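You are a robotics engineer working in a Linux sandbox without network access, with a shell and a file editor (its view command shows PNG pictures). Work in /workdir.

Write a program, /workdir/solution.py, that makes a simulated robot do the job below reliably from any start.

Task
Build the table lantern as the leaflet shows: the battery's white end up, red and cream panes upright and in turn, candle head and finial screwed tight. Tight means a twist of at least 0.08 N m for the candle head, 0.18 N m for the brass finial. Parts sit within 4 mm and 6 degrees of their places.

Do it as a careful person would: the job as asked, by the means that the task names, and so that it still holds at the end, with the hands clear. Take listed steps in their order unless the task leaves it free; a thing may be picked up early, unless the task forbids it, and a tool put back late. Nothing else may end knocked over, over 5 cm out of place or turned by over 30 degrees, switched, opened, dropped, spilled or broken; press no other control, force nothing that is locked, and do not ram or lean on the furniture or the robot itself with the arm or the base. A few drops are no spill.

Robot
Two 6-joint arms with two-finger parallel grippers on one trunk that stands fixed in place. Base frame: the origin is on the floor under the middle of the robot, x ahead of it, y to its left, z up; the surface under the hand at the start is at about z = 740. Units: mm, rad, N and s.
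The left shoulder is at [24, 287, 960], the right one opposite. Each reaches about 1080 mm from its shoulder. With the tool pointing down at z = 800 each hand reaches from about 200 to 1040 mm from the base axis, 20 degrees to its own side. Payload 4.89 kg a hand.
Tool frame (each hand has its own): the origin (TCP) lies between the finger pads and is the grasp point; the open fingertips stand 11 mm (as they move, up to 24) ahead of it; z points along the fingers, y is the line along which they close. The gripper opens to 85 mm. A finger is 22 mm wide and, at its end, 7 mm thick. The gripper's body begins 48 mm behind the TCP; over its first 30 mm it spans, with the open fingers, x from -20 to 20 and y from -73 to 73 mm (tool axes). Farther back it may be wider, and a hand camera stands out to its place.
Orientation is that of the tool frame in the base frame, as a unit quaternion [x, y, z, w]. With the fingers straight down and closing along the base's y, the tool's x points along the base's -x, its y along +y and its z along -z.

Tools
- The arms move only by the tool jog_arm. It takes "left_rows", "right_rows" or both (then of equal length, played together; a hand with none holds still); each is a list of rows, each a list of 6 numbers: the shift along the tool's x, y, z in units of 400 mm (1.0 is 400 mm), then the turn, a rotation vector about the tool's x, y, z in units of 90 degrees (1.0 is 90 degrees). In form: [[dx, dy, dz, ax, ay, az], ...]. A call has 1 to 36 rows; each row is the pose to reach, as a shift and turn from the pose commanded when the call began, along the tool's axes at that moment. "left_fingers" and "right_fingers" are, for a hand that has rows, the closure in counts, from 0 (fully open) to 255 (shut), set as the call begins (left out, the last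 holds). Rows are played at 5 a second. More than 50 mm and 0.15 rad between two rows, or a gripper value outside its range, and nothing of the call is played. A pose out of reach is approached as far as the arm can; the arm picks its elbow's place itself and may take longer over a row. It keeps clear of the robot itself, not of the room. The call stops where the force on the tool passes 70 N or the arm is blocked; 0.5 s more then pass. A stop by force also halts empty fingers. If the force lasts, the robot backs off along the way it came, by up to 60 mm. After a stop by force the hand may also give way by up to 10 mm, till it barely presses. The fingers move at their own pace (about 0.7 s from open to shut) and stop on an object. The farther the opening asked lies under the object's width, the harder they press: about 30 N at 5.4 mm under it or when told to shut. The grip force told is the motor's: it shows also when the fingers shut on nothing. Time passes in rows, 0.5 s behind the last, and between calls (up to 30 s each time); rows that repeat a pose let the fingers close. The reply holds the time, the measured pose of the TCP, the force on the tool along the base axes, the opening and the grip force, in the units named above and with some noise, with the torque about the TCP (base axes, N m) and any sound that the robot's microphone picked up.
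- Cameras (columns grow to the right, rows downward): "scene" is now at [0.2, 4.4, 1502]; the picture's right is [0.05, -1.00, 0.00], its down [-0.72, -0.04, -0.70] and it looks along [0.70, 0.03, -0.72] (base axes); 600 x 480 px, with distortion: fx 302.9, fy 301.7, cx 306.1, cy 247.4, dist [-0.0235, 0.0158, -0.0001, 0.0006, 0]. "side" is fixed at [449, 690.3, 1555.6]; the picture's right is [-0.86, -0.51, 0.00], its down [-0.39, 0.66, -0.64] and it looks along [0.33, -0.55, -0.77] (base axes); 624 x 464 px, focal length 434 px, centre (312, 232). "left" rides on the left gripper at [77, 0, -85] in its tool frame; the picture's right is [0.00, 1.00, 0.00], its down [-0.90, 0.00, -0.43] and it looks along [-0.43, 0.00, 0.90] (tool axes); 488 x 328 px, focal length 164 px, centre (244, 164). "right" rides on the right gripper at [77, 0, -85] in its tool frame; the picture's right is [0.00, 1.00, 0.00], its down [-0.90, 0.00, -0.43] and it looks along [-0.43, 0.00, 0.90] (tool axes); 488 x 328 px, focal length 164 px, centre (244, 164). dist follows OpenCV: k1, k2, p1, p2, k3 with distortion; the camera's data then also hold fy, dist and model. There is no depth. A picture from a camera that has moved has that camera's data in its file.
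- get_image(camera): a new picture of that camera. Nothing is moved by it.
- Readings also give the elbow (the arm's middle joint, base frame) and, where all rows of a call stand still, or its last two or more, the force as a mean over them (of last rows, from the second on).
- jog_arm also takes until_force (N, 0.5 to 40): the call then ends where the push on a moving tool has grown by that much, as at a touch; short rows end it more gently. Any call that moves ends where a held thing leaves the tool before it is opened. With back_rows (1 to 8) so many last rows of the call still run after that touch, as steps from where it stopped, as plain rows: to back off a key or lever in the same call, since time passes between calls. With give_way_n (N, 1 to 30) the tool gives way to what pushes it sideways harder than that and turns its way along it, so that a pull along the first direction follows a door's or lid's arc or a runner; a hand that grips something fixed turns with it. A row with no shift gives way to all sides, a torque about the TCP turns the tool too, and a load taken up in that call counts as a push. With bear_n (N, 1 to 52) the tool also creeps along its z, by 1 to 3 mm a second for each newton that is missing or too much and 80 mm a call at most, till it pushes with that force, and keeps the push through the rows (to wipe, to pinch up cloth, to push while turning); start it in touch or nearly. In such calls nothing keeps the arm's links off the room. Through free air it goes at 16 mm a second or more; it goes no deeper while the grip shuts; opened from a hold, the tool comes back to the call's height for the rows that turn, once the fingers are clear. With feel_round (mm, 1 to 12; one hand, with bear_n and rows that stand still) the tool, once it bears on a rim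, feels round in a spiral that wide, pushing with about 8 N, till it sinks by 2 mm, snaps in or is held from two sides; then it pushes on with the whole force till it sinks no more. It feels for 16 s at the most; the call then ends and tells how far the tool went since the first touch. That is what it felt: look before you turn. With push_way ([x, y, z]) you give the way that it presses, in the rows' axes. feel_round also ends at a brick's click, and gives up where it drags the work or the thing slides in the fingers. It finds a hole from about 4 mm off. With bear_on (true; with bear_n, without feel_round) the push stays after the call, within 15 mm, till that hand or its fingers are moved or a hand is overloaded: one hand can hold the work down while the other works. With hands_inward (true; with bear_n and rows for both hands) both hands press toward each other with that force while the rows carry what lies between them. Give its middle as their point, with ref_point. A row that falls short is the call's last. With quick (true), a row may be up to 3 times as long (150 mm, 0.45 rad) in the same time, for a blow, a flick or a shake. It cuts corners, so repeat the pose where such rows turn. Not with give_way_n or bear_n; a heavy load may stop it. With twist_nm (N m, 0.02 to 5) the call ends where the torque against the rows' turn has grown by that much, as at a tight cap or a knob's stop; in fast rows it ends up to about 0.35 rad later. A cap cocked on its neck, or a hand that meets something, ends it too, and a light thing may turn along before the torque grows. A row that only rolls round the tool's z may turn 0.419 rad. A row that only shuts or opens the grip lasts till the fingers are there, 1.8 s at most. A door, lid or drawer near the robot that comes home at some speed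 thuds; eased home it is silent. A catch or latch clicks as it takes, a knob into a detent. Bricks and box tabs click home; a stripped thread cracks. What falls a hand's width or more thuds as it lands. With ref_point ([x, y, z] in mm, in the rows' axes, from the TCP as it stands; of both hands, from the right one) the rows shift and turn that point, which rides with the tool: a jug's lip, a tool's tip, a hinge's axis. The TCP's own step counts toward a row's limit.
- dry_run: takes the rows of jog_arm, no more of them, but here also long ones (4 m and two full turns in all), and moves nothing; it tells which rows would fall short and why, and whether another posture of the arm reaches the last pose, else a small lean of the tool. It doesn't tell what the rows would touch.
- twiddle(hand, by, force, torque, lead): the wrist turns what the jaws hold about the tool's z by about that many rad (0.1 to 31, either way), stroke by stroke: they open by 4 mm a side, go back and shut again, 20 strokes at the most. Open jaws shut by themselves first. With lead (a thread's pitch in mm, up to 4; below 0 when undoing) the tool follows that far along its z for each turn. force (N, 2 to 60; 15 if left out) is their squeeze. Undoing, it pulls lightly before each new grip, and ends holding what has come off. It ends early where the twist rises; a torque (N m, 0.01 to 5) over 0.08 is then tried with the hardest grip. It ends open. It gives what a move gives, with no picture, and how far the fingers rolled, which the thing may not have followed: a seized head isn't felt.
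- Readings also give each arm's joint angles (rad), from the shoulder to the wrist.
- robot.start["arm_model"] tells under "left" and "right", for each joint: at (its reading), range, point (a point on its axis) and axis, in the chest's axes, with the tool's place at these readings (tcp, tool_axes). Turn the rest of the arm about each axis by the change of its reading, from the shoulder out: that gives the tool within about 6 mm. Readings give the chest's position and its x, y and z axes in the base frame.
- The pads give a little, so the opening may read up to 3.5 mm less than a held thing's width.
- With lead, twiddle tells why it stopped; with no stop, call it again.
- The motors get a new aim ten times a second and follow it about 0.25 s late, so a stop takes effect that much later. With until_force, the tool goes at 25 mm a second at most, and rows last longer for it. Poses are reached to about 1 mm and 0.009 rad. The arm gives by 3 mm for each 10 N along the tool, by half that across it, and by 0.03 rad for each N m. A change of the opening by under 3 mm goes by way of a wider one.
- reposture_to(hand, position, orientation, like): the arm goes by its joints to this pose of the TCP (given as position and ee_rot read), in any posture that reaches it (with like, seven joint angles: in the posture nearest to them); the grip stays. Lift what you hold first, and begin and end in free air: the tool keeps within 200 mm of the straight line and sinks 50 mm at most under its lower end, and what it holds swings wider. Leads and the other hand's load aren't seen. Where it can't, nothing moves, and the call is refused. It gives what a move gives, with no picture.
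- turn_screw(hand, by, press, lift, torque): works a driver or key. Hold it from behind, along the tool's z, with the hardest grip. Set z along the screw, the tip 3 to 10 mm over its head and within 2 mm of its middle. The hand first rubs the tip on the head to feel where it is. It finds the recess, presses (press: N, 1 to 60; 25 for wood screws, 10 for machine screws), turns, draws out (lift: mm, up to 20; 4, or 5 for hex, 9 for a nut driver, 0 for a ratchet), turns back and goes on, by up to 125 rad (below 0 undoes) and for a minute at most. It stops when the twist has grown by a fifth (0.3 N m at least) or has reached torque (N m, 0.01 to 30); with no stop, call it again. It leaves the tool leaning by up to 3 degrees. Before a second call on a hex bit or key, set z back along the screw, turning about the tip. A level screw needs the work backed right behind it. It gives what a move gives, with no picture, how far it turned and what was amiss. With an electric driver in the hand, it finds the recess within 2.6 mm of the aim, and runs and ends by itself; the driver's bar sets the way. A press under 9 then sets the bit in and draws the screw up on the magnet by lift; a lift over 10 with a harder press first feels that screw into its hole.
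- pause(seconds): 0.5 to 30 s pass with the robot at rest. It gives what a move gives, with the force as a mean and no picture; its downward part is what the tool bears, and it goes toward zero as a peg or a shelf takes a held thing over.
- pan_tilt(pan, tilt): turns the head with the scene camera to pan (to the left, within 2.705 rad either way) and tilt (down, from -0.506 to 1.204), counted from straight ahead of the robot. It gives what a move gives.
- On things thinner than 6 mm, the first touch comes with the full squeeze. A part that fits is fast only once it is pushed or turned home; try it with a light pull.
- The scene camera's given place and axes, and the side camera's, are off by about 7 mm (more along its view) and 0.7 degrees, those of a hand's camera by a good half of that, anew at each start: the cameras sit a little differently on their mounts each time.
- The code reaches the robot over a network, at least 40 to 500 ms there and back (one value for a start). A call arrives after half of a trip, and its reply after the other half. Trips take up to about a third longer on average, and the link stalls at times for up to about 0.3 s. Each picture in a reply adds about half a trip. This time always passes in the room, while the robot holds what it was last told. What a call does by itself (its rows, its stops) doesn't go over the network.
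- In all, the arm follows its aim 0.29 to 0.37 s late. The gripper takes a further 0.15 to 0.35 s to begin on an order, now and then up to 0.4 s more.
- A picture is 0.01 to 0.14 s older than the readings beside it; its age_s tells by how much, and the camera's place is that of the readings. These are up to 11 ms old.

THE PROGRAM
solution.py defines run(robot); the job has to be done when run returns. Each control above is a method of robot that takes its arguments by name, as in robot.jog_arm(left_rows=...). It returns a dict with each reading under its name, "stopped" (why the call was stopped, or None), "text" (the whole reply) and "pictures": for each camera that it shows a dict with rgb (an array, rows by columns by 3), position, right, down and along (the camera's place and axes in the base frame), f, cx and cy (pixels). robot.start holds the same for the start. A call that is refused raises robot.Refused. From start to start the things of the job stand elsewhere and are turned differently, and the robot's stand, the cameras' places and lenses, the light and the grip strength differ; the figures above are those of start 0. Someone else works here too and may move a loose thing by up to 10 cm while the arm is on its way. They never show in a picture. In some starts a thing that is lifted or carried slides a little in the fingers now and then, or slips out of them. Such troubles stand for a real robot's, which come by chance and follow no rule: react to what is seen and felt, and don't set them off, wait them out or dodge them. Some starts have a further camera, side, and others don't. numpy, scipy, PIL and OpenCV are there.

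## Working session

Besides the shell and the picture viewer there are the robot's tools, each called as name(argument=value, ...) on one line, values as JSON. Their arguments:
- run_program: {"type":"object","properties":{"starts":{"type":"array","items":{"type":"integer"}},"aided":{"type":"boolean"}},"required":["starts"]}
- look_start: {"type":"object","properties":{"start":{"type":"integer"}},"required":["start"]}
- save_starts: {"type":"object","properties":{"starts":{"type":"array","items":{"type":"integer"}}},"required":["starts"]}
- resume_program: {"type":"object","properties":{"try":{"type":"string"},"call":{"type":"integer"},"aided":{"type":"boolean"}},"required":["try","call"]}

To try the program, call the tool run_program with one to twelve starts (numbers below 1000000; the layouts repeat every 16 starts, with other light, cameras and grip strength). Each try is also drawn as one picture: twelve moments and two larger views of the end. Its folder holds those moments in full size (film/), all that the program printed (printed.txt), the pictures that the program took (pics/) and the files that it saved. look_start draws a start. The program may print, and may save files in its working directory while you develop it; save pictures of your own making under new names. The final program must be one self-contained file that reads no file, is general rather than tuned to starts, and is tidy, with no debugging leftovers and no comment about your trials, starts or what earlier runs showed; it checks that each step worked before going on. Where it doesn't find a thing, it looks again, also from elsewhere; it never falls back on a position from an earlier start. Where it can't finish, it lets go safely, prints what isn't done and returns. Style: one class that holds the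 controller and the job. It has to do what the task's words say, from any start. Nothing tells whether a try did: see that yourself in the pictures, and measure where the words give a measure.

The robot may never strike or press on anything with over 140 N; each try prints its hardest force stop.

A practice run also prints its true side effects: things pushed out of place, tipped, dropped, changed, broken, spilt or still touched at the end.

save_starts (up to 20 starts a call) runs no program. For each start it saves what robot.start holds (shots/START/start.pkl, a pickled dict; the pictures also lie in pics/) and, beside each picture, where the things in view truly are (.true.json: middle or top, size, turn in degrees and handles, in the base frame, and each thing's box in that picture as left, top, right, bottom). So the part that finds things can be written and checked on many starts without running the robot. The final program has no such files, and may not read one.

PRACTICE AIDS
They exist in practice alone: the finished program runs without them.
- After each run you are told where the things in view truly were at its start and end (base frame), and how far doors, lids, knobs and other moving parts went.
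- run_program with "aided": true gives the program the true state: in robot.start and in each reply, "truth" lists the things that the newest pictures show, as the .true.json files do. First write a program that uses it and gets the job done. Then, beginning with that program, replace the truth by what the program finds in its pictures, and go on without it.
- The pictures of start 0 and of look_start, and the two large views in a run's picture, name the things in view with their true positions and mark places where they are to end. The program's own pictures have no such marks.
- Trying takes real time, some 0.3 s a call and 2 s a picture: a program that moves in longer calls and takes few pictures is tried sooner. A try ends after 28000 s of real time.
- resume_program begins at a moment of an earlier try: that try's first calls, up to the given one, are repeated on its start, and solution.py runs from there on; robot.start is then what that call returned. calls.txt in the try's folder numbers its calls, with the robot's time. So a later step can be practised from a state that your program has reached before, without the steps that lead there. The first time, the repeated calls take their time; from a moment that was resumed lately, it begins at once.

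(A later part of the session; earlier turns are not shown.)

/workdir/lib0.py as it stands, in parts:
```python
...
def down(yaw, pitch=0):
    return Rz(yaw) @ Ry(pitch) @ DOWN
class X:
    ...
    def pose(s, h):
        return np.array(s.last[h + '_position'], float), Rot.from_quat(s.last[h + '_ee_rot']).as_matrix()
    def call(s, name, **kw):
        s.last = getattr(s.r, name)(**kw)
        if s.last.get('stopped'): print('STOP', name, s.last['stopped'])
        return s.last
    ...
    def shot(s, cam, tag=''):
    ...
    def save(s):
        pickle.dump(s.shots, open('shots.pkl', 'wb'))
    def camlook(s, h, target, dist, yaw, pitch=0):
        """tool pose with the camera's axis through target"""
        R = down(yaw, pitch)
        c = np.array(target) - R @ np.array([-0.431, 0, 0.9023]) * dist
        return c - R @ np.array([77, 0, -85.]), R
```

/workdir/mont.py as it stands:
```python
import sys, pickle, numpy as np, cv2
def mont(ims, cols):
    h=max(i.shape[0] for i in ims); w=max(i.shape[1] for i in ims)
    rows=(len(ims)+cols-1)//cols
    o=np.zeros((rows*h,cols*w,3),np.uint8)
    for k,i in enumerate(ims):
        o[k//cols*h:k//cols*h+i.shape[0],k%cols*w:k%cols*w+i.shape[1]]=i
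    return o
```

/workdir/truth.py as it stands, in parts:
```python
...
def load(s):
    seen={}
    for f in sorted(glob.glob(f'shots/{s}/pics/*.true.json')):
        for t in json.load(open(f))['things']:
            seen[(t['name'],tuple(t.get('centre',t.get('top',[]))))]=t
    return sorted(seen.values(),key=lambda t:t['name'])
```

```bash
cd /workdir; python3 - <<'E'
import pickle,numpy as np
for s in range(16):
    d=pickle.load(open(f'shots/{s}/start.pkl','rb'))
    o=[]
    for c in ('scene','left','right'):
        p=d['pictures'][c]
        o.append(f"{c} {p['rgb'].shape[:2]} f{p['f']} c{p['cx']},{p['cy']} {p.get('dist','')} {p.get('model','')}")
    if s<6: print(s,' | '.join(o))
    p=d['pictures']['left']
    print(s,(np.array(p['position'])-d['left_position']).round(1),p['along'],p['f'],d['pictures']['right']['f'],'dist' in p, d['arm_model']['left']['point'][0],d['chest position'])
E
cat > vis0.py <<'E'
import numpy as np, cv2, pickle
from scipy.spatial.transform import Rotation as Rot
from scipy.optimize import least_squares
from scipy.ndimage import map_coordinates
class View:
    def __init__(s, pic, mount=None):
        s.pic=pic
        s.rgb=np.asarray(pic['rgb']).astype(np.float32)
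        s.o0=np.array(pic['position'],float); A=np.array([pic['right'],pic['down'],pic['along']],float)
        s.A0=Rot.from_matrix(A).as_matrix()
        s.f=pic['f']; s.cx=pic['cx']-.5; s.cy=pic['cy']-.5
        s.set(np.zeros(6) if mount is None else mount)
        s.sm=cv2.GaussianBlur(s.rgb,(0,0),0.6)
    def set(s,m):
        s.o=s.o0+s.A0.T@m[:3]; s.A=Rot.from_rotvec(np.array(m[3:6])/1000).as_matrix()@s.A0
        s.k=1+(m[6]/1000 if len(m)>6 else 0)
    def proj(s,P):
        q=(np.asarray(P,float)-s.o)@s.A.T
        return s.k*s.f*q[...,:2]/q[...,2:]+[s.cx,s.cy]
    def ray(s,uv):
        uv=np.asarray(uv,float)
        d=np.concatenate([(uv-[s.cx,s.cy])/s.f/s.k,np.ones(uv.shape[:-1]+(1,))],-1)
        return d@s.A
    def onz(s,uv,z):
        d=s.ray(uv); return s.o+d*((z-s.o[2])/d[...,2:])
    def ortho(s,c,z,half,res,yaw=0):
        g=np.arange(-half,half,res)
        U,V=np.meshgrid(g,-g); a=np.radians(yaw)
        P=np.stack([c[0]+U*np.cos(a)-V*np.sin(a),c[1]+U*np.sin(a)+V*np.cos(a),np.full(U.shape,z)],-1)
        uv=s.proj(P).astype(np.float32)
        return cv2.remap(s.rgb,uv[...,0],uv[...,1],cv2.INTER_CUBIC).clip(0,255).astype(np.uint8)[:,:,::-1].copy()
def ngon(r,n,a0=0):
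    a=np.radians(a0)+np.arange(n)*2*np.pi/n
    return np.stack([r*np.cos(a),r*np.sin(a)],1)
def rot2(P,a):
    a=np.radians(a); return np.asarray(P)@np.array([[np.cos(a),np.sin(a)],[-np.sin(a),np.cos(a)]])
def loop(P,z,n,m=0.15):
    P=np.c_[P,np.full(len(P),z)]; Q=np.roll(P,-1,0); t=np.linspace(m,1-m,n) if n>1 else np.array([.5])
    pts=(P[:,None]+(Q-P)[:,None]*t[None,:,None]).reshape(-1,3)
    T=np.repeat((Q-P)/np.linalg.norm(Q-P,axis=1)[:,None],n,0)
    return pts,T
def measure(v,P,T,reach,thr=6):
    uv=v.proj(P); t=v.proj(P+T*.5)-uv; t/=np.linalg.norm(t,axis=1)[:,None]; n=np.c_[-t[:,1],t[:,0]]
    s=np.arange(-reach-1,reach+1.01,.25)
    pr=0
    for k in (-1,0,1):
        q=(uv[:,None]+n[:,None]*s[None,:,None]+k*t[:,None]).astype(np.float32)
        pr=pr+cv2.remap(v.sm,q[...,0],q[...,1],cv2.INTER_CUBIC)/3
    g=np.linalg.norm(pr[:,4:]-pr[:,:-4],axis=2); s=s[2:-2]
    pk=(g[:,1:-1]>=g[:,:-2])&(g[:,1:-1]>g[:,2:])
    sc=np.where(pk,g[:,1:-1]*np.exp(-.5*(s[1:-1]/(reach*.6))**2),0)
    i=sc.argmax(1)+1; r=np.arange(len(i))
    a,b,c=g[r,i-1],g[r,i],g[r,i+1]
    off=s[i]+.25*np.clip(.5*(a-c)/np.minimum(a-2*b+c,-1e-6),-1,1)
    h,w=v.rgb.shape[:2]
    ok=(sc.max(1)>thr)&(uv[:,0]>3)&(uv[:,0]<w-4)&(uv[:,1]>3)&(uv[:,1]<h-4)
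    return uv+n*off[:,None],n,ok,b
def gripmask(uv):
    x=np.abs(uv[:,0]-243.5); y=uv[:,1]
    return (y>272)|((x>55)&(y>186)&(y>186+(x-80)*.9))
def overlay(v,P,q=None,ok=None,sc=3,box=None):
    im=cv2.resize(v.rgb.astype(np.uint8)[:,:,::-1].copy(),None,fx=sc,fy=sc,interpolation=cv2.INTER_CUBIC)
    uv=v.proj(P)
    for i,p in enumerate((uv+.5)*sc-.5):
        cv2.circle(im,(int(p[0]*16),int(p[1]*16)),16,(0,255,0) if ok is None or ok[i] else (255,0,255),-1,cv2.LINE_AA,4)
    if box is None:
        lo=np.maximum(uv.min(0)-12,0)*sc; hi=(uv.max(0)+12)*sc
        return im[int(lo[1]):int(hi[1]),int(lo[0]):int(hi[0])]
    return im
E
cat > cal0.py <<'E'
from vis0 import *
from mont import mont
S=[s for s in pickle.load(open('runs/004_start0/shots.pkl','rb')) if s['tag'].startswith('cal')]
V=[View(s) for s in S]
def model(p):
    x,y,yaw,R,H,rh,ap,wd,inn,wi,rt,zt,rb=p
    o=[loop(ngon(R,6),H,14,.08)]
    pent=np.array([[ap,0],[ap-wd*np.tan(np.pi/6),wd],[inn,wi],[inn,-wi],[ap-wd*np.tan(np.pi/6),-wd]])
    for k in range(6): o.append(loop(rot2(pent,60*k),H,3,.3))
    o.append(loop(ngon(rb,16),zt,1))
    o.append(loop(ngon(rt,16),zt,1))
    P=np.vstack([a for a,b in o]); T=np.vstack([b for a,b in o])
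    Rm=Rot.from_euler('z',yaw,degrees=True).as_matrix()
    return P@Rm.T+[x,y,740],T@Rm.T
p=np.array([824,188,15,95,20,0,80,14,58,7,13,65,8.]); m=np.zeros(7)
for it,reach in enumerate([8,8,6,5,4,3,2,2,2]):
    M=[]
    P,T=model(p)
    for v in V:
        v.set(m); q,n,ok,g=measure(v,P,T,reach); ok&=~gripmask(v.proj(P))
        if it<3: ok[84:]=False
        M.append((q,n,ok))
    free=[0,1,2,3,4] if it<3 else [0,1,2,3,4,6,7,8,9,10,11,12]
    def res(z):
        pp=p.copy(); pp[free]=z[7:]; P,_=model(pp); r=[]
        for v,(q,n,ok) in zip(V,M):
            v.set(z[:7]); r.append(((v.proj(P)-q)*n).sum(1)[ok])
        return np.concatenate(r+[z[:6]/20,z[6:7]/5])
    z=least_squares(res,np.r_[m,p[free]],loss='cauchy',f_scale=max(.3,reach/8)).x
    m=z[:7]; p[free]=z[7:]; r=res(z)
    print(m.round(2),p.round(2),np.median(abs(r)).round(3))
P,T=model(p)
for v,(q,n,ok) in zip(V,M):
    v.set(m); r=((v.proj(P)-q)*n).sum(1); J=n[ok&(abs(r)<1)]; print(np.linalg.lstsq(J,r[ok&(abs(r)<1)],rcond=None)[0].round(2),np.median(abs(r[ok])).round(2))
np.save('mount0_left.npy',m)
cv2.imwrite('v/a.png',mont([overlay(V[i],P,sc=3) for i in (0,1,2,9)]+[V[9].ortho(p[:2],740+p[4],110,.36,p[2])],3))
E
python3 cal0.py
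```

```text
0 scene (480, 600) f302.9 c306.1,247.4 [-0.0235  0.0158 -0.0001  0.0006  0.    ] radial | left (328, 488) f164.5 c244.0,164.0   | right (328, 488) f164.5 c244.0,164.0  
0 [-77.1   0.5  85. ] [ 4.310e-01  2.000e-04 -9.023e-01] 164.5 164.5 False [60.0, 420.0, 0.0] [-0.1, -0.1, 960.0]
1 scene (480, 600) f313.3 c306.1,247.4 [-0.0235  0.0158 -0.0001  0.0006  0.    ] radial | left (328, 488) f164.5 c244.0,164.0   | right (328, 488) f164.5 c244.0,164.0  
1 [-76.6   0.4  84.6] [ 4.301e-01  2.000e-04 -9.028e-01] 164.5 164.5 False [60.0, 420.0, 0.0] [0.1, -0.0, 960.0]
2 scene (480, 600) f312.2 c306.1,247.4 [-0.0235  0.0158 -0.0001  0.0006  0.    ] radial | left (328, 488) f164.5 c244.0,164.0   | right (328, 488) f164.5 c244.0,164.0  
2 [-76.4   0.3  84.9] [ 0.431  -0.0014 -0.9024] 164.5 164.5 False [60.0, 420.0, 0.0] [-0.0, 0.2, 960.0]
3 scene (480, 600) f247.0 c306.1,247.4 [-0.0235  0.0158 -0.0001  0.0006  0.    ] radial | left (328, 488) f164.5 c244.0,164.0   | right (328, 488) f164.5 c244.0,164.0  
3 [-77.   -0.3  84.7] [ 4.307e-01  2.000e-04 -9.026e-01] 164.5 164.5 False [60.0, 420.0, 0.0] [0.0, 0.2, 960.0]
4 scene (480, 600) f326.9 c306.1,247.4 [-0.0235  0.0158 -0.0001  0.0006  0.    ] radial | left (328, 488) f164.5 c244.0,164.0   | right (328, 488) f164.5 c244.0,164.0  
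4 [-77.1   0.   84.8] [ 4.300e-01  4.000e-04 -9.028e-01] 164.5 164.5 False [60.0, 420.0, 0.0] [-0.0, -0.2, 960.0]
5 scene (480, 600) f237.5 c306.1,247.4 [-0.0235  0.0158 -0.0001  0.0006  0.    ] radial | left (328, 488) f164.5 c244.0,164.0   | right (328, 488) f164.5 c244.0,164.0  
5 [-77.3   0.   85.2] [ 4.307e-01 -9.000e-04 -9.025e-01] 164.5 164.5 False [60.0, 420.0, 0.0] [0.2, -0.1, 959.9]
6 [-76.8  -0.1  85. ] [ 4.328e-01  8.000e-04 -9.015e-01] 164.5 164.5 False [60.0, 420.0, 0.0] [-0.0, 0.1, 959.8]
7 [-77.2  -0.2  84.5] [ 4.299e-01  7.000e-04 -9.029e-01] 164.5 164.5 False [60.0, 420.0, 0.0] [-0.0, 0.1, 959.8]
8 [-76.9   0.5  84.9] [ 4.312e-01  9.000e-04 -9.023e-01] 164.5 164.5 False [60.0, 420.0, 0.0] [-0.2, 0.0, 960.0]
9 [-77.4  -0.5  84.5] [ 4.305e-01 -4.000e-04 -9.026e-01] 164.5 164.5 False [60.0, 420.0, 0.0] [-0.0, 0.1, 960.0]
10 [-76.4  -0.1  84.8] [ 4.303e-01  5.000e-04 -9.027e-01] 164.5 164.5 False [60.0, 420.0, 0.0] [0.0, 0.1, 960.1]
11 [-75.7  -0.3  82.4] [ 4.297e-01  1.000e-04 -9.030e-01] 164.5 164.5 False [60.0, 420.0, 0.0] [0.0, 0.0, 959.9]
12 [-77.2   0.1  84.7] [ 4.308e-01  2.000e-04 -9.024e-01] 164.5 164.5 False [60.0, 420.0, 0.0] [-0.0, 0.2, 959.8]
13 [-77.    0.   84.7] [ 0.4296  0.0015 -0.903 ] 164.5 164.5 False [60.0, 420.0, 0.0] [-0.3, -0.1, 960.1]
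14 [-76.8  -0.3  84.8] [ 4.315e-01 -1.000e-04 -9.022e-01] 164.5 164.5 False [60.0, 420.0, 0.0] [-0.1, 0.0, 960.0]
15 [-76.5   0.3  84.9] [ 4.302e-01 -7.000e-04 -9.027e-01] 164.5 164.5 False [60.0, 420.0, 0.0] [0.0, -0.1, 960.0]
[ 1.68  1.04 -0.85  1.47  3.75  6.86  1.68] [824.21 188.42  15.25  94.59  24.04   0.    80.    14.    58.     7.
  13.    65.     8.  ] 0.203
[ 1.64  1.41 -0.86  0.36  3.62  6.52  1.71] [824.22 188.4   15.21  94.59  24.12   0.    80.    14.    58.     7.
  13.    65.     8.  ] 0.186
[ 1.41  1.98 -0.67 -1.48  2.86  5.39  1.33] [824.23 188.43  15.19  94.58  24.12   0.    80.    14.    58.     7.
  13.    65.     8.  ] 0.161
[ 1.23  1.94 -0.32 -1.13  2.63  3.12 -1.91] [824.16 188.43  15.08  94.52  24.67   0.    80.79  13.69  60.22   6.7
  12.17  64.16   7.86] 0.273
[ 1.27  2.3  -0.23 -2.21  2.73  3.56 -2.93] [824.16 188.43  15.1   94.55  24.75   0.    80.79  13.73  60.31   6.79
  12.25  64.49   7.83] 0.262
[ 1.25  2.43  0.02 -3.07  2.63  3.59 -5.33] [824.18 188.43  15.1   94.81  24.43   0.    80.99  13.73  60.47   6.83
  12.46  64.57   7.83] 0.248
[ 1.3   2.6  -0.04 -3.71  2.84  3.17 -5.43] [824.22 188.43  15.09  94.93  24.28   0.    81.06  13.73  60.56   6.9
  12.58  64.74   7.84] 0.24
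[ 1.27  2.62  0.01 -3.79  2.78  2.84 -5.66] [824.22 188.43  15.06  94.94  24.26   0.    81.09  13.72  60.53   6.9
  12.59  64.76   7.86] 0.24
[ 1.31  2.63  0.07 -3.85  2.89  3.31 -5.25] [824.21 188.44  15.09  94.88  24.25   0.    81.04  13.76  60.54   6.88
  12.58  64.73   7.84] 0.236
[-0.04  0.01] 0.22
[-0.01 -0.17] 0.22
[-0.04  0.18] 0.34
[-0.17  0.02] 0.28
[-0.09 -0.09] 0.23
[ 0.05 -0.19] 0.21
[0.11 0.04] 0.2
[ 0.09 -0.05] 0.23
[0.02 0.14] 0.27
[-0.   -0.15] 0.26
```

View /workdir/v/a.png

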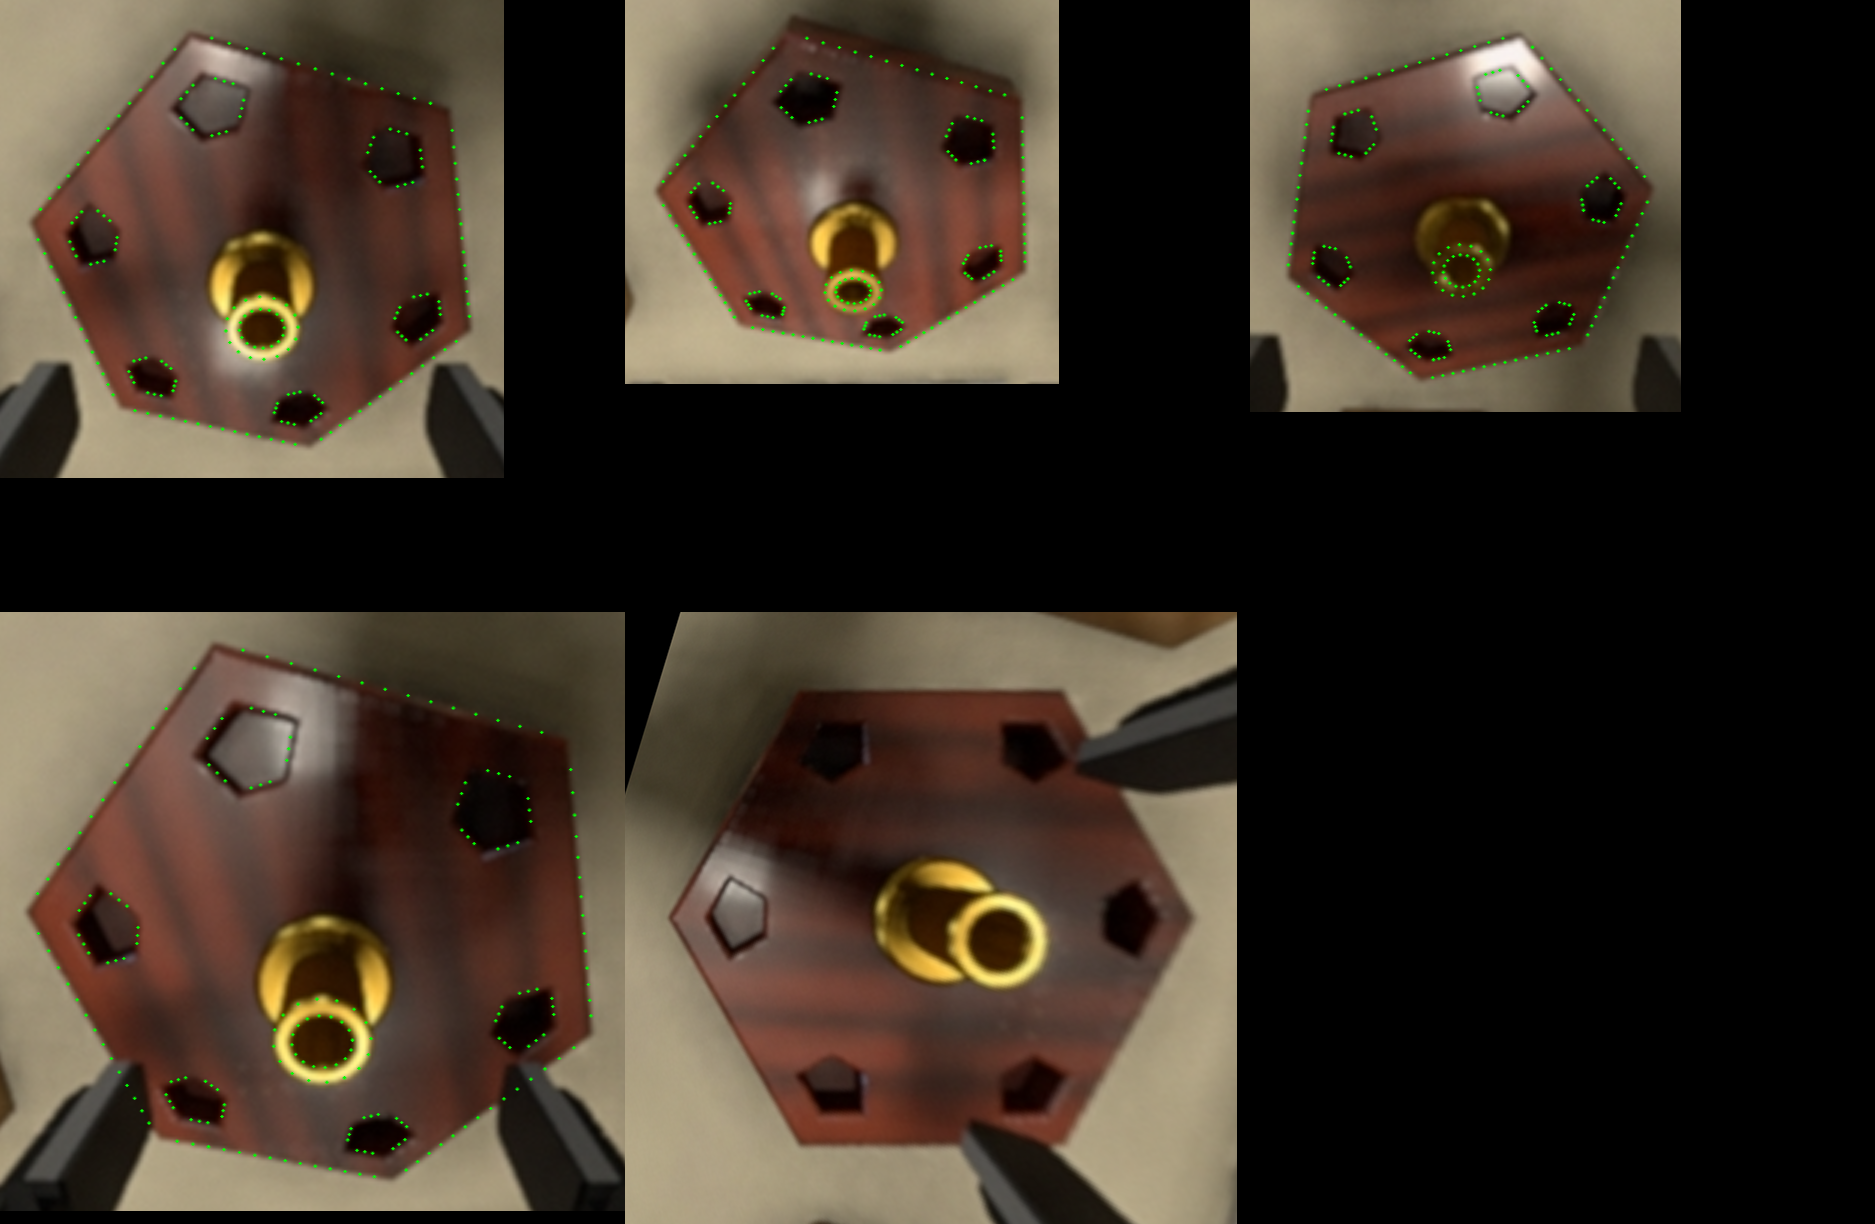

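```bash
cd /workdir; cat > m1.py <<'E'
from vis0 import *
from mont import mont
S={s['tag']:s for s in pickle.load(open('runs/003_start0/shots.pkl','rb'))}
m=np.load('mount0_left.npy')
def tri(obs):
    A=np.zeros((3,3));b=np.zeros(3)
    for v,uv in obs:
        d=v.ray(uv); d/=np.linalg.norm(d); M=np.eye(3)-np.outer(d,d); A+=M;b+=M@v.o
    return np.linalg.solve(A,b).round(1)
V={k:View(s,m if s['cam']=='left' else None) for k,s in S.items()}
k=1952/1916
def a(x,y,col,row): return [(x*k-col*976)/2-.25,(y*k-row*656)/2-.25]
def b(x,y,col,row): return [(x-col*781)/1.6-.2,(y-row*525)/1.6-.2]
print('candle top',tri([(V['crown'],a(200,1545,0,2)),(V['small_side'],b(452,280,0,0)),(V['posts_top'],a(1236,680,1,1))]))
print('flame tip',tri([(V['crown'],a(160,1560,0,2)),(V['small_side'],b(455,322,0,0)),(V['posts_top'],a(1214,654,1,1))]))
print('finial tip',tri([(V['crown'],a(100,1570,0,2)),(V['small_side'],b(343,283,0,0)),(V['small'],a(1375,1627,1,2))]))
print('roof hole',tri([(V['roof'],b(335,1361,0,2)),(V['roof_side'],b(1124,1342,1,2))]))
for q in [(372,1204),(470,1305),(428,1402),(325,1422),(230,1362),(231,1246)]: print(V['roof'].onz(b(*q,0,2),748).round(1))
print('boss top',tri([(V['crown'],a(480,1628,0,2)),(V['small_side'],b(663,335,0,0)),(V['posts_top'],a(1418,710,1,1))]))
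E
python3 m1.py
```

```text
candle top [618.3 269.3 779.5]
flame tip [619.7 268.9 802.9]
finial tip [633.9 204.2 773.7]
roof hole [ 656.5 -248.7  782.7]
[ 556.8 -222.5  748. ]
[ 628.8 -149.   748. ]
[ 728.1 -174.9  748. ]
[ 754.6 -274.   748. ]
[ 683.4 -348.5  748. ]
[ 584.3 -321.9  748. ]
boss top [653.3 408.9 800.4]
```

```bash
cd /workdir; cat lib0.py > lib1.py; cat >> lib1.py <<'E'
class Y(X):
    def __init__(s, robot):
        X.__init__(s, robot)
        s.cmd = {h: s.pose(h) for h in ('left','right')}
    def raw(s, h, d, w, fingers=None, step=40, hold=0, **kw):
        R0 = s.cmd[h][1]
        dl = R0.T @ d; wl = R0.T @ w
        n = int(max(1, np.ceil(np.linalg.norm(d) / step), np.ceil(np.linalg.norm(w) / 0.14)))
        rows = [list(dl * k / n / 400) + list(wl * k / n / (np.pi / 2)) for k in range(1, n + 1)]
        rows += [rows[-1]] * hold
        a = {h + '_rows': [[float(v) for v in r] for r in rows]}
        if fingers is not None: a[h + '_fingers'] = int(fingers)
        s.cmd[h] = (s.cmd[h][0] + d, Rot.from_rotvec(w).as_matrix() @ R0)
        r = s.call('jog_arm', **a, **kw)
        p, R = s.pose(h)
        if r['stopped'] or kw or np.linalg.norm(p - s.cmd[h][0]) > 5 or np.linalg.norm(Rot.from_matrix(R @ s.cmd[h][1].T).as_rotvec()) > .015:
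            s.cmd[h] = (p, R)
        return r
    def move(s, h, p=None, R=None, **kw):
        p0, R0 = s.cmd[h]
        p = p0 if p is None else np.array(p, float)
        R = R0 if R is None else R
        return s.raw(h, p - p0, Rot.from_matrix(R @ R0.T).as_rotvec(), **kw)
    def fine(s, h, p, R, tol=.4, n=5, **kw):
        p = np.array(p, float)
        s.move(h, p, R, **kw)
        for i in range(n):
            q, Q = s.pose(h); d = p - q; w = Rot.from_matrix(R @ Q.T).as_rotvec()
            if np.linalg.norm(d[:2]) < tol and abs(d[2]) < 1 and np.linalg.norm(w) < .004: break
            s.raw(h, d, w)
        s.cmd[h] = (p, R)
        return i
    def grip(s, h, width):
        return s.raw(h, np.zeros(3), np.zeros(3), fingers=int(np.clip((85.5 - width) / 85.5 * 255, 0, 255)), hold=1)
    def err(s, h, tag=''):
        p, R = s.pose(h); pc, Rc = s.cmd[h]
        print(tag, 't', s.last['time_s'], 'p', p, 'err', (p - pc).round(1), (Rot.from_matrix(R @ Rc.T).as_rotvec()*1000).round(0), 'F', s.last[h+'_wrist_force'], s.last[h+'_moment'], 'w', s.last[h+'_grip_width'], s.last[h+'_gripper_force'], s.extra())
    def extra(s):
        return ' | '.join(l for l in s.last['text'].split('\n') if not l.startswith(('left_','right_','time_s','chest','head pan','left joints','right joints','truth')))[:400]
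def Rx(a):
    return Rot.from_rotvec([np.radians(a), 0, 0]).as_matrix()
E
cat lib1.py > solution.py; cat >> solution.py <<'E'
def run(robot):
    x = Y(robot)
    L='left'; Rr='right'
    x.move(L,[600,450,1050],down(0))
    for k,(yaw,pitch,d) in enumerate([(30,-15,230),(120,0,260),(30,-30,260),(-50,0,260),(30,0,300)]):
        p,R=x.camlook(Rr,[824,188,765],d,yaw,pitch)
        p[2]=max(p[2],920); p[0]-=60; p[1]-=60
        x.move(Rr,p,R,hold=1); x.err(Rr,'v%d'%k)
        x.shot(Rr,'cal%d'%k)
    for k,(yaw,pitch,d) in enumerate([(0,0,170),(90,0,170),(-90,0,170),(0,-45,170),(0,25,150)]):
        p,R=x.camlook(Rr,[656,-249,765],d,yaw,pitch)
        x.move(Rr,[p[0],p[1],900],R)
        x.move(Rr,p,R,hold=1)
        x.shot(Rr,'roof%d'%k)
    x.move(Rr,[600,-200,1000],down(0))
    def view(t,d,tag,pitch=-64.5):
        p,R=x.camlook(Rr,t,d,90,pitch)
        x.move(Rr,p,R,hold=1); x.shot(Rr,tag)
    C=np.array([600,100,1080.])
    view(C+[0,-100,0],200,'none')
    for name,(px,py,pz),yaw,w,cz in [('candle',(618.3,269.3,772),90,50,-10),('finial',(633.9,204.2,760),90,50,0),('chimney',(614,111,825),90,75,-35),('crown',(652,408,790),-4,45,-15),('post',(829,422,875),90,36,-50)]:
        R=down(yaw)
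        x.move(L,[px,py,1000],R); x.grip(L,w)
        x.move(L,[px,py,pz+55],R); x.shot(L,name+'_above')
        x.fine(L,[px,py,pz],R,step=20); x.shot(L,name+'_at')
        x.grip(L,0); x.err(L,name+' grip')
        x.move(L,[px,py,pz+40],step=10); x.call('pause',seconds=2); x.err(L,name+' lift'); x.shot(L,name+'_held')
        x.move(L,[px,py,1080])
        x.move(L,C,down(0) if name!='post' else down(0))
        view(C+[0,0,cz],{'crown':240,'post':180,'chimney':180}.get(name,165),name+'_side')
        view(C+[0,-60,cz],{'crown':240}.get(name,165),name+'_far')
        x.move(L,C,Rx(-70)@down(0))
        if name=='post':
            view(C+Rx(-70)@[0,0,-125],165,name+'_under',-84.5)
        else:
            view(C+Rx(-70)@[0,0,2*cz],{'crown':190}.get(name,150),name+'_under',-84.5)
        x.move(L,C,down(0))
        view(C+[0,-100,0],200,'none')
        x.move(L,[px,py,1080],R)
        x.fine(L,[px,py,pz+25],R)
        x.move(L,[px,py,pz-3],step=5,until_force=6); x.err(L,name+' down')
        x.grip(L,w)
        x.move(L,[px,py,1000])
        x.save()
E
```

```text
(no output)
```

run_program(starts=[0])

```text
start 0: the program ran to its end; ended at 394 s after 208 calls; force stops 0; side effects: none; picture: runs/005_start0/film.png
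truly, at the start (base frame, mm): lantern base middle [824.0, 188.0, 772.0], turned 15.0 degrees; lantern post middle [831.0, 492.0, 817.0], turned 179.0 degrees; red lantern pane middle [857.0, 36.0, 808.0], turned -2.0 degrees; lantern post middle [829.0, 422.0, 817.0], turned 179.0 degrees; cream lantern pane middle [853.0, -69.0, 808.0], turned -2.0 degrees; lantern post middle [827.0, 352.0, 817.0], turned 179.0 degrees; red lantern pane middle [856.0, 1.0, 808.0], turned -2.0 degrees; lantern post middle [885.0, 491.0, 817.0], turned 179.0 degrees; cream lantern pane middle [852.0, -104.0, 808.0], turned -2.0 degrees; lantern post middle [883.0, 421.0, 817.0], turned 179.0 degrees; red lantern pane middle [855.0, -34.0, 808.0], turned -2.0 degrees; lantern post middle [881.0, 351.0, 817.0], turned 179.0 degrees; cream lantern pane middle [851.0, -139.0, 808.0], turned -2.0 degrees; blue battery middle [986.0, 448.0, 764.0], turned -65.0 degrees; frosted chimney middle [614.0, 111.0, 790.0], turned 4.0 degrees; lantern crown middle [652.0, 408.0, 779.0], turned -94.0 degrees
truly, at the end (base frame, mm): lantern base middle [824.0, 188.0, 772.0], turned 15.0 degrees; lantern post middle [831.0, 492.0, 817.0], turned 179.0 degrees; red lantern pane middle [857.0, 36.0, 808.0], turned -2.0 degrees; lantern post middle [830.0, 422.0, 817.0], turned 180.0 degrees; cream lantern pane middle [853.0, -69.0, 808.0], turned -2.0 degrees; lantern post middle [827.0, 352.0, 817.0], turned 179.0 degrees; red lantern pane middle [856.0, 1.0, 808.0], turned -2.0 degrees; lantern post middle [885.0, 491.0, 817.0], turned 179.0 degrees; cream lantern pane middle [852.0, -104.0, 808.0], turned -2.0 degrees; lantern post middle [883.0, 421.0, 817.0], turned 179.0 degrees; red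 lantern pane middle [855.0, -34.0, 808.0], turned -2.0 degrees; lantern post middle [881.0, 351.0, 817.0], turned 179.0 degrees; cream lantern pane middle [851.0, -139.0, 808.0], turned -2.0 degrees; blue battery middle [986.0, 448.0, 764.0], turned -65.0 degrees; frosted chimney middle [615.0, 110.0, 790.0], turned 5.0 degrees; lantern crown middle [651.0, 408.0, 779.0], turned -94.0 degrees
72.8] err [-0.3 -0.2  0.8] [1. 4. 7.] F [-0.3, -0.2, 0.7] [-0.04, -0.05, 0.0] w 33.1 29.9 
candle lift t 91.2 p [617.9 270.  811. ] err [-0.4  0.7 -1. ] [1. 4. 7.] F [-0.1, 1.0, 0.2] [0.05, -0.01, 0.03] w 33.1 29.7 
STOP jog_arm stopped in row 6 (left hand): the force on the tool changed by as much as was asked; the commanded pose now lies on the row's line, as far along as the tool got
candle down t 130.9 p [619.7 268.8 772.9] err [0. 0. 0.] [0. 0. 0.] F [-0.2, 0.0, 0.2] [-0.01, 0.02, 0.0] w 33.1 29.9 stopped in row 6 (left hand): the force on the tool changed by as much as was asked; the commanded pose now lies on the row's line, as far along as the tool got
finial grip t 152.9 p [635.7 203.6 763.3] err [ 1.8 -0.6  3.3] [-3.  0.  1.] F [1.0, -1.3, 18.0] [0.03, -0.04, 0.01] w 35.6 30.1 
finial lift t 157.8 p [633.8 204.6 794.5] err [0.1 0.  0.1] [0. 0. 0.] F [-0.1, -0.5, -1.1] [-0.03, 0.01, 0.0] w 35.6 29.0 
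STOP jog_arm stopped in row 6 (left hand): the force on the tool changed by as much as was asked; the commanded pose now lies on the row's line, as far along as the tool got
finial down t 197.8 p [634.9 204.2 763.2] err [0. 0. 0.] [0. 0. 0.] F [-0.3, 0.8, 0.7] [0.0, 0.05, -0.03] w 35.6 29.0 stopped in row 6 (left hand): the force on the tool changed by as much as was asked; the commanded pose now lies on the row's line, as far along as the tool got
chimney grip t 220.3 p [613.9 110.8 824.6] err [-0.1 -0.2 -0.4] [ 6. -3. -6.] F [0.3, -0.1, 0.3] [0.0, 0.0, -0.02] w 52.9 30.1 
chimney lift t 225.2 p [614.5 111.6 864.6] err [ 0.5  0.6 -0.4] [ 6. -3. -6.] F [0.5, -0.7, -0.5] [0.01, 0.01, 0.01] w 52.9 30.0 
chimney down t 264.1 p [614.9 110.  824.8] err [0. 0. 0.] [0. 0. 0.] F [-0.4, -0.4, 3.8] [0.02, 0.09, 0.01] w 52.9 30.0 
crown grip t 285.9 p [651.9 408.3 789.6] err [-0.1  0.3 -0.4] [ 2. -2.  2.] F [0.2, 0.8, 0.2] [0.09, -0.14, 0.01] w 27.8 30.2 
crown lift t 290.9 p [651.1 408.4 830.3] err [-0.9  0.4  0.3] [2. 6. 2.] F [0.5, 0.7, -2.8] [-0.02, -0.04, 0.0] w 27.8 29.6 
crown down t 328.0 p [651.2 408.3 789.7] err [0. 0. 0.] [0. 0. 0.] F [-0.3, 0.6, 3.1] [-0.22, -0.04, -0.02] w 27.8 29.7 
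post grip t 351.7 p [828.4 421.4 875.1] err [-0.6 -0.6  0.1] [ 1.  7. -1.] F [-0.3, 0.8, -0.4] [-0.04, 0.0, 0.01] w 18.6 30.0 
post lift t 356.7 p [828.4 421.6 913.3] err [-0.6 -0.4 -1.7] [ 0.  6. -3.] F [1.3, -0.1, -0.6] [-0.01, 0.02, -0.03] w 18.6 30.5 
post down t 389.4 p [830.7 421.9 875. ] err [0. 0. 0.] [0. 0. 0.] F [-0.1, 0.7, 3.8] [0.02, 0.08, 0.0] w 18.6 30.2
```

```bash
cd /workdir; cat > crop.py <<'E'
import sys,pickle,cv2,numpy as np
from mont import mont
S=pickle.load(open(sys.argv[1]+'/shots.pkl','rb'))
sc=float(sys.argv[2]); cols=int(sys.argv[3]); x0,y0,x1,y1=map(int,sys.argv[4].split(',')); tags=sys.argv[5:]
ims=[]
for i,s in enumerate(S):
    if not tags or any(s['tag'].endswith(t) or t==str(i) for t in tags):
        im=cv2.resize(np.ascontiguousarray(np.array(s['rgb'],np.uint8)[y0:y1,x0:x1,::-1]),None,fx=sc,fy=sc,interpolation=cv2.INTER_CUBIC)
        cv2.putText(im,f"{i} {s['tag']}",(5,20),0,0.6,(0,255,255),1)
        ims.append(im)
cv2.imwrite('v/a.png',mont(ims,cols))
E
python3 crop.py runs/005_start0 2.2 4 154,84,334,254 _side _under _held
```

```text
(no output)
```

View /workdir/v/a.png

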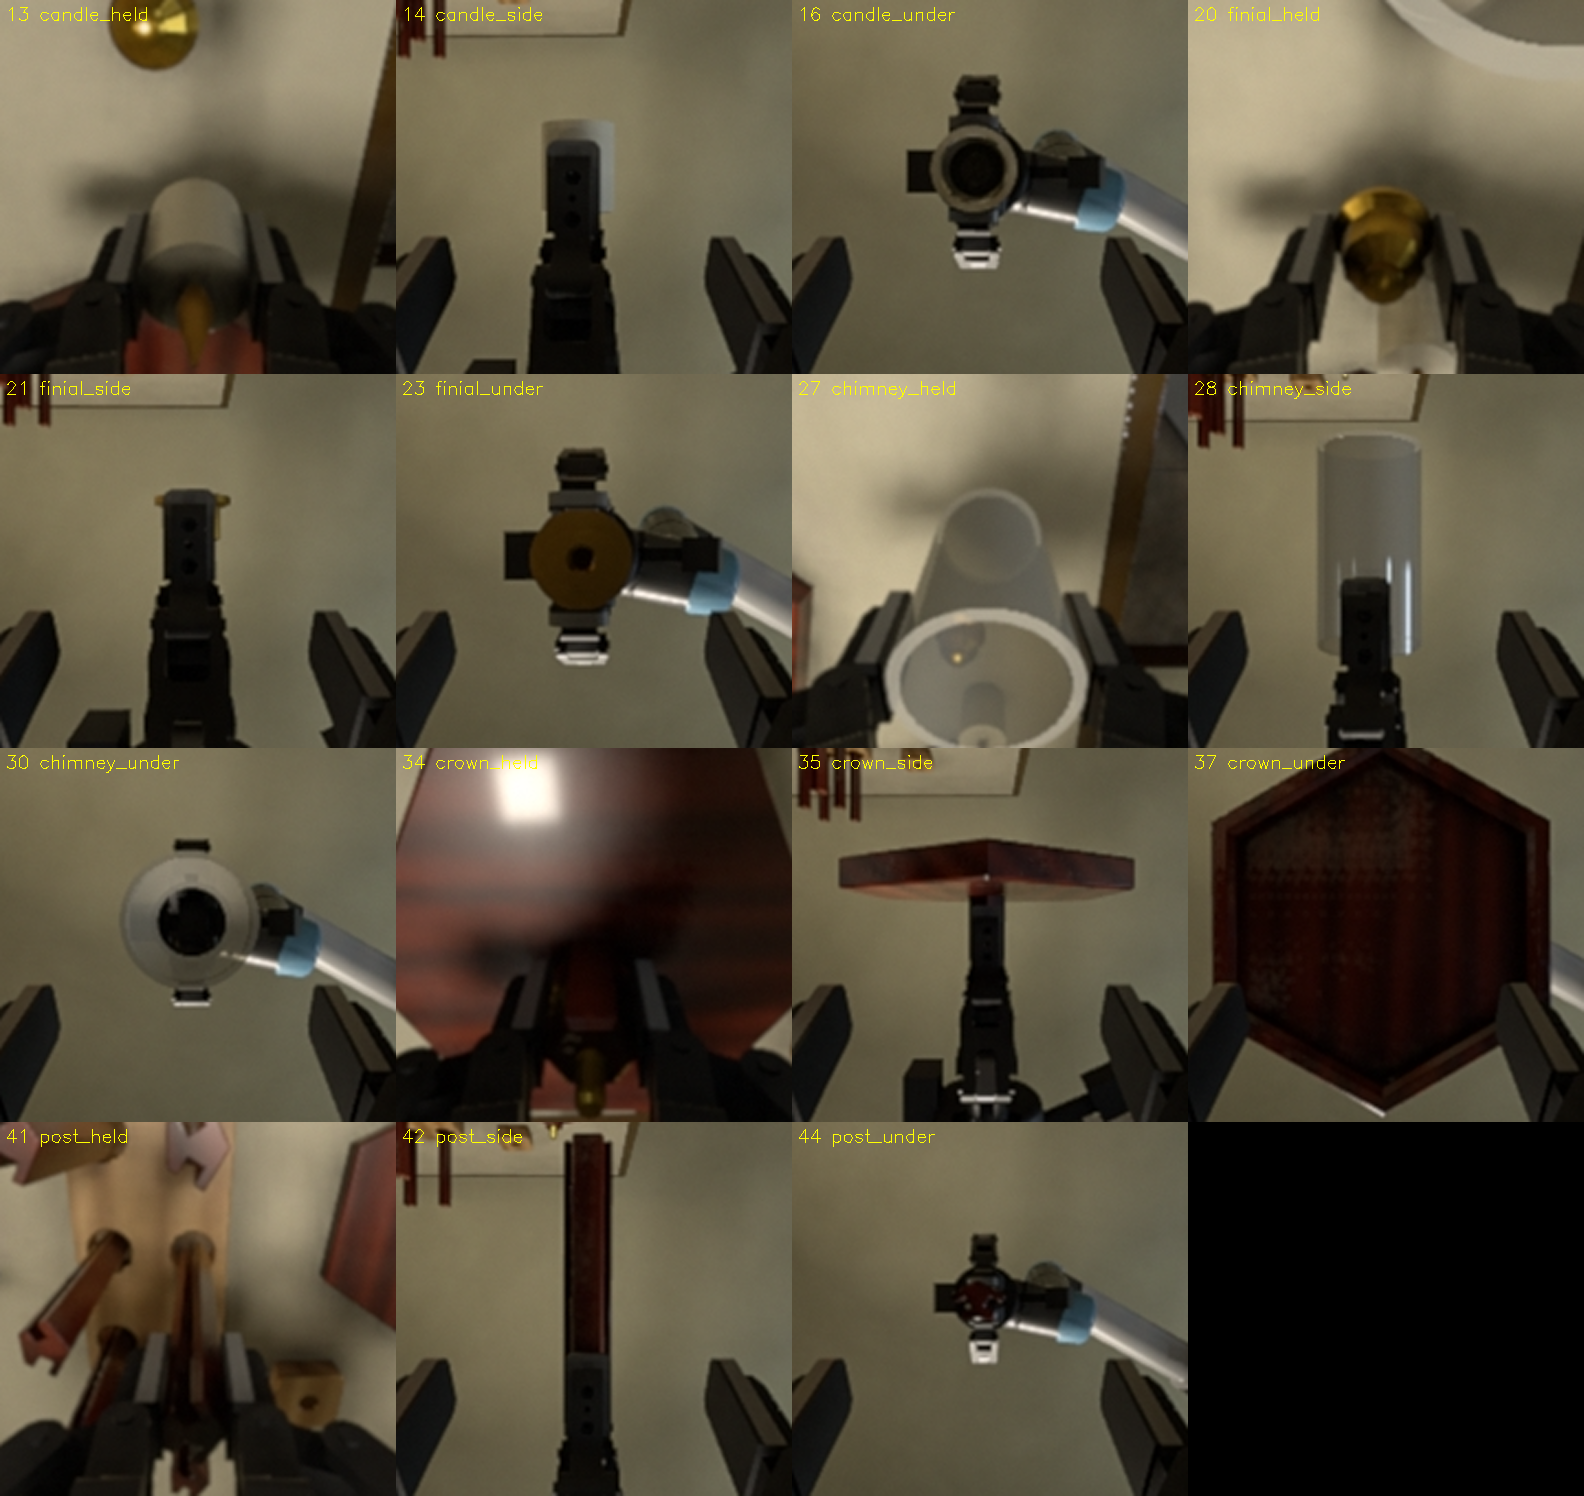

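```bash
cd /workdir; sed -e 's#runs/004_start0#runs/005_start0#; s#mount0_left#mount0_right#; s#^cv2.imwrite.*##; s#free=\[0,1,2,3,4\] if it<3 else .*#free=[0,1,2]#; s#^p=np.array.*#p=np.array([824.2,188.4,15,94.9,24,0,81,13.75,60.5,6.9,12.55,65,7.85]); m=np.zeros(7)#' cal0.py > cal1.py; python3 cal1.py | tail -8
cat > m2.py <<'E'
from vis0 import *
from mont import mont
ml=np.load('mount0_left.npy'); mr=np.load('mount0_right.npy')
def load(r): return {s['tag']:View(s,ml if s['cam']=='left' else mr) for s in pickle.load(open(f'runs/{r}_start0/shots.pkl','rb'))}
V3=load('003');V5=load('005');V4=load('004')
def vert(v,c,z0,z1,half,res,gain=1,grid=10,dirn=None):
    d=np.array(c[:2])-v.o[:2]; d/=np.linalg.norm(d); u=np.array([d[1],-d[0]]) if dirn is None else np.array([np.cos(np.radians(dirn)),np.sin(np.radians(dirn))])
    U,Z=np.meshgrid(np.arange(-half,half,res),np.arange(z1,z0,-res))
    P=np.stack([c[0]+U*u[0],c[1]+U*u[1],Z],-1); uv=v.proj(P).astype(np.float32)
    im=(cv2.remap(v.rgb,uv[...,0],uv[...,1],cv2.INTER_CUBIC)*gain).clip(0,255).astype(np.uint8)[:,:,::-1].copy()
    for z in np.arange(np.ceil(z0/grid)*grid,z1,grid):
        for x in np.arange(-(half//grid)*grid,half,grid):
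            cv2.circle(im,(int(round((x+half)/res)),int(round((z1-z)/res))),1,(255,255,0) if x else (0,0,255),-1)
        cv2.putText(im,str(int(z)),(0,int((z1-z)/res)+4),0,.35,(255,255,255))
    return im
def top(v,c,z,half,res,yaw=0,gain=1,grid=10):
    im=(v.ortho(c,z,half,res,yaw)*float(gain)).clip(0,255).astype(np.uint8)
    for y in np.arange(-(half//grid)*grid,half,grid):
        for x in np.arange(-(half//grid)*grid,half,grid):
            cv2.circle(im,(int(round((x+half)/res)),int(round((y+half)/res))),1,(255,255,0) if x and y else (0,0,255),-1)
    return im
if __name__=='__main__':
    ims=[vert(V3['small_side'],(633.9,204.2),730,790,30,.15),vert(V3['small_side'],(618.3,269.3),730,810,40,.2),vert(V3['small_side'],(652,408),740,830,45,.225,1.5),
     vert(V5['roof3'],(656.5,-248.7),730,810,40,.2,1.5),top(V5['roof4'],(656.5,-248.7),783,40,.2,-15,1.5),vert(V4['cal1'],(824.2,188.4),740,820,40,.2),
     top(V3['posts_top'],(829,422),888,20,.1,179,1.3,5),top(V3['posts'],(829,422),888,20,.1,179,1.3,5),top(V3['crown'],(652,408),800,30,.15,-94,2.5),
     top(V4['cal9'],(824.2,188.4),768,30,.15),top(V5['finial_above'],(633.9,204.2),744,30,.15),top(V3['panes'],(855,-34),871,50,.25,-2)]
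    cv2.imwrite('v/a.png',mont(ims,4))
E
python3 m2.py
```

```text
  12.55  65.     7.85] 0.223
[  4.48   1.7    0.64  -2.96  -0.11   1.35 -14.06] [824.67 188.72  15.26  94.9   24.     0.    81.    13.75  60.5    6.9
  12.55  65.     7.85] 0.227
[ 0.03 -0.09] 0.24
[-0.06 -0.02] 0.18
[ 0.05 -0.2 ] 0.33
[0.01 0.01] 0.21
[0.03 0.04] 0.21
```

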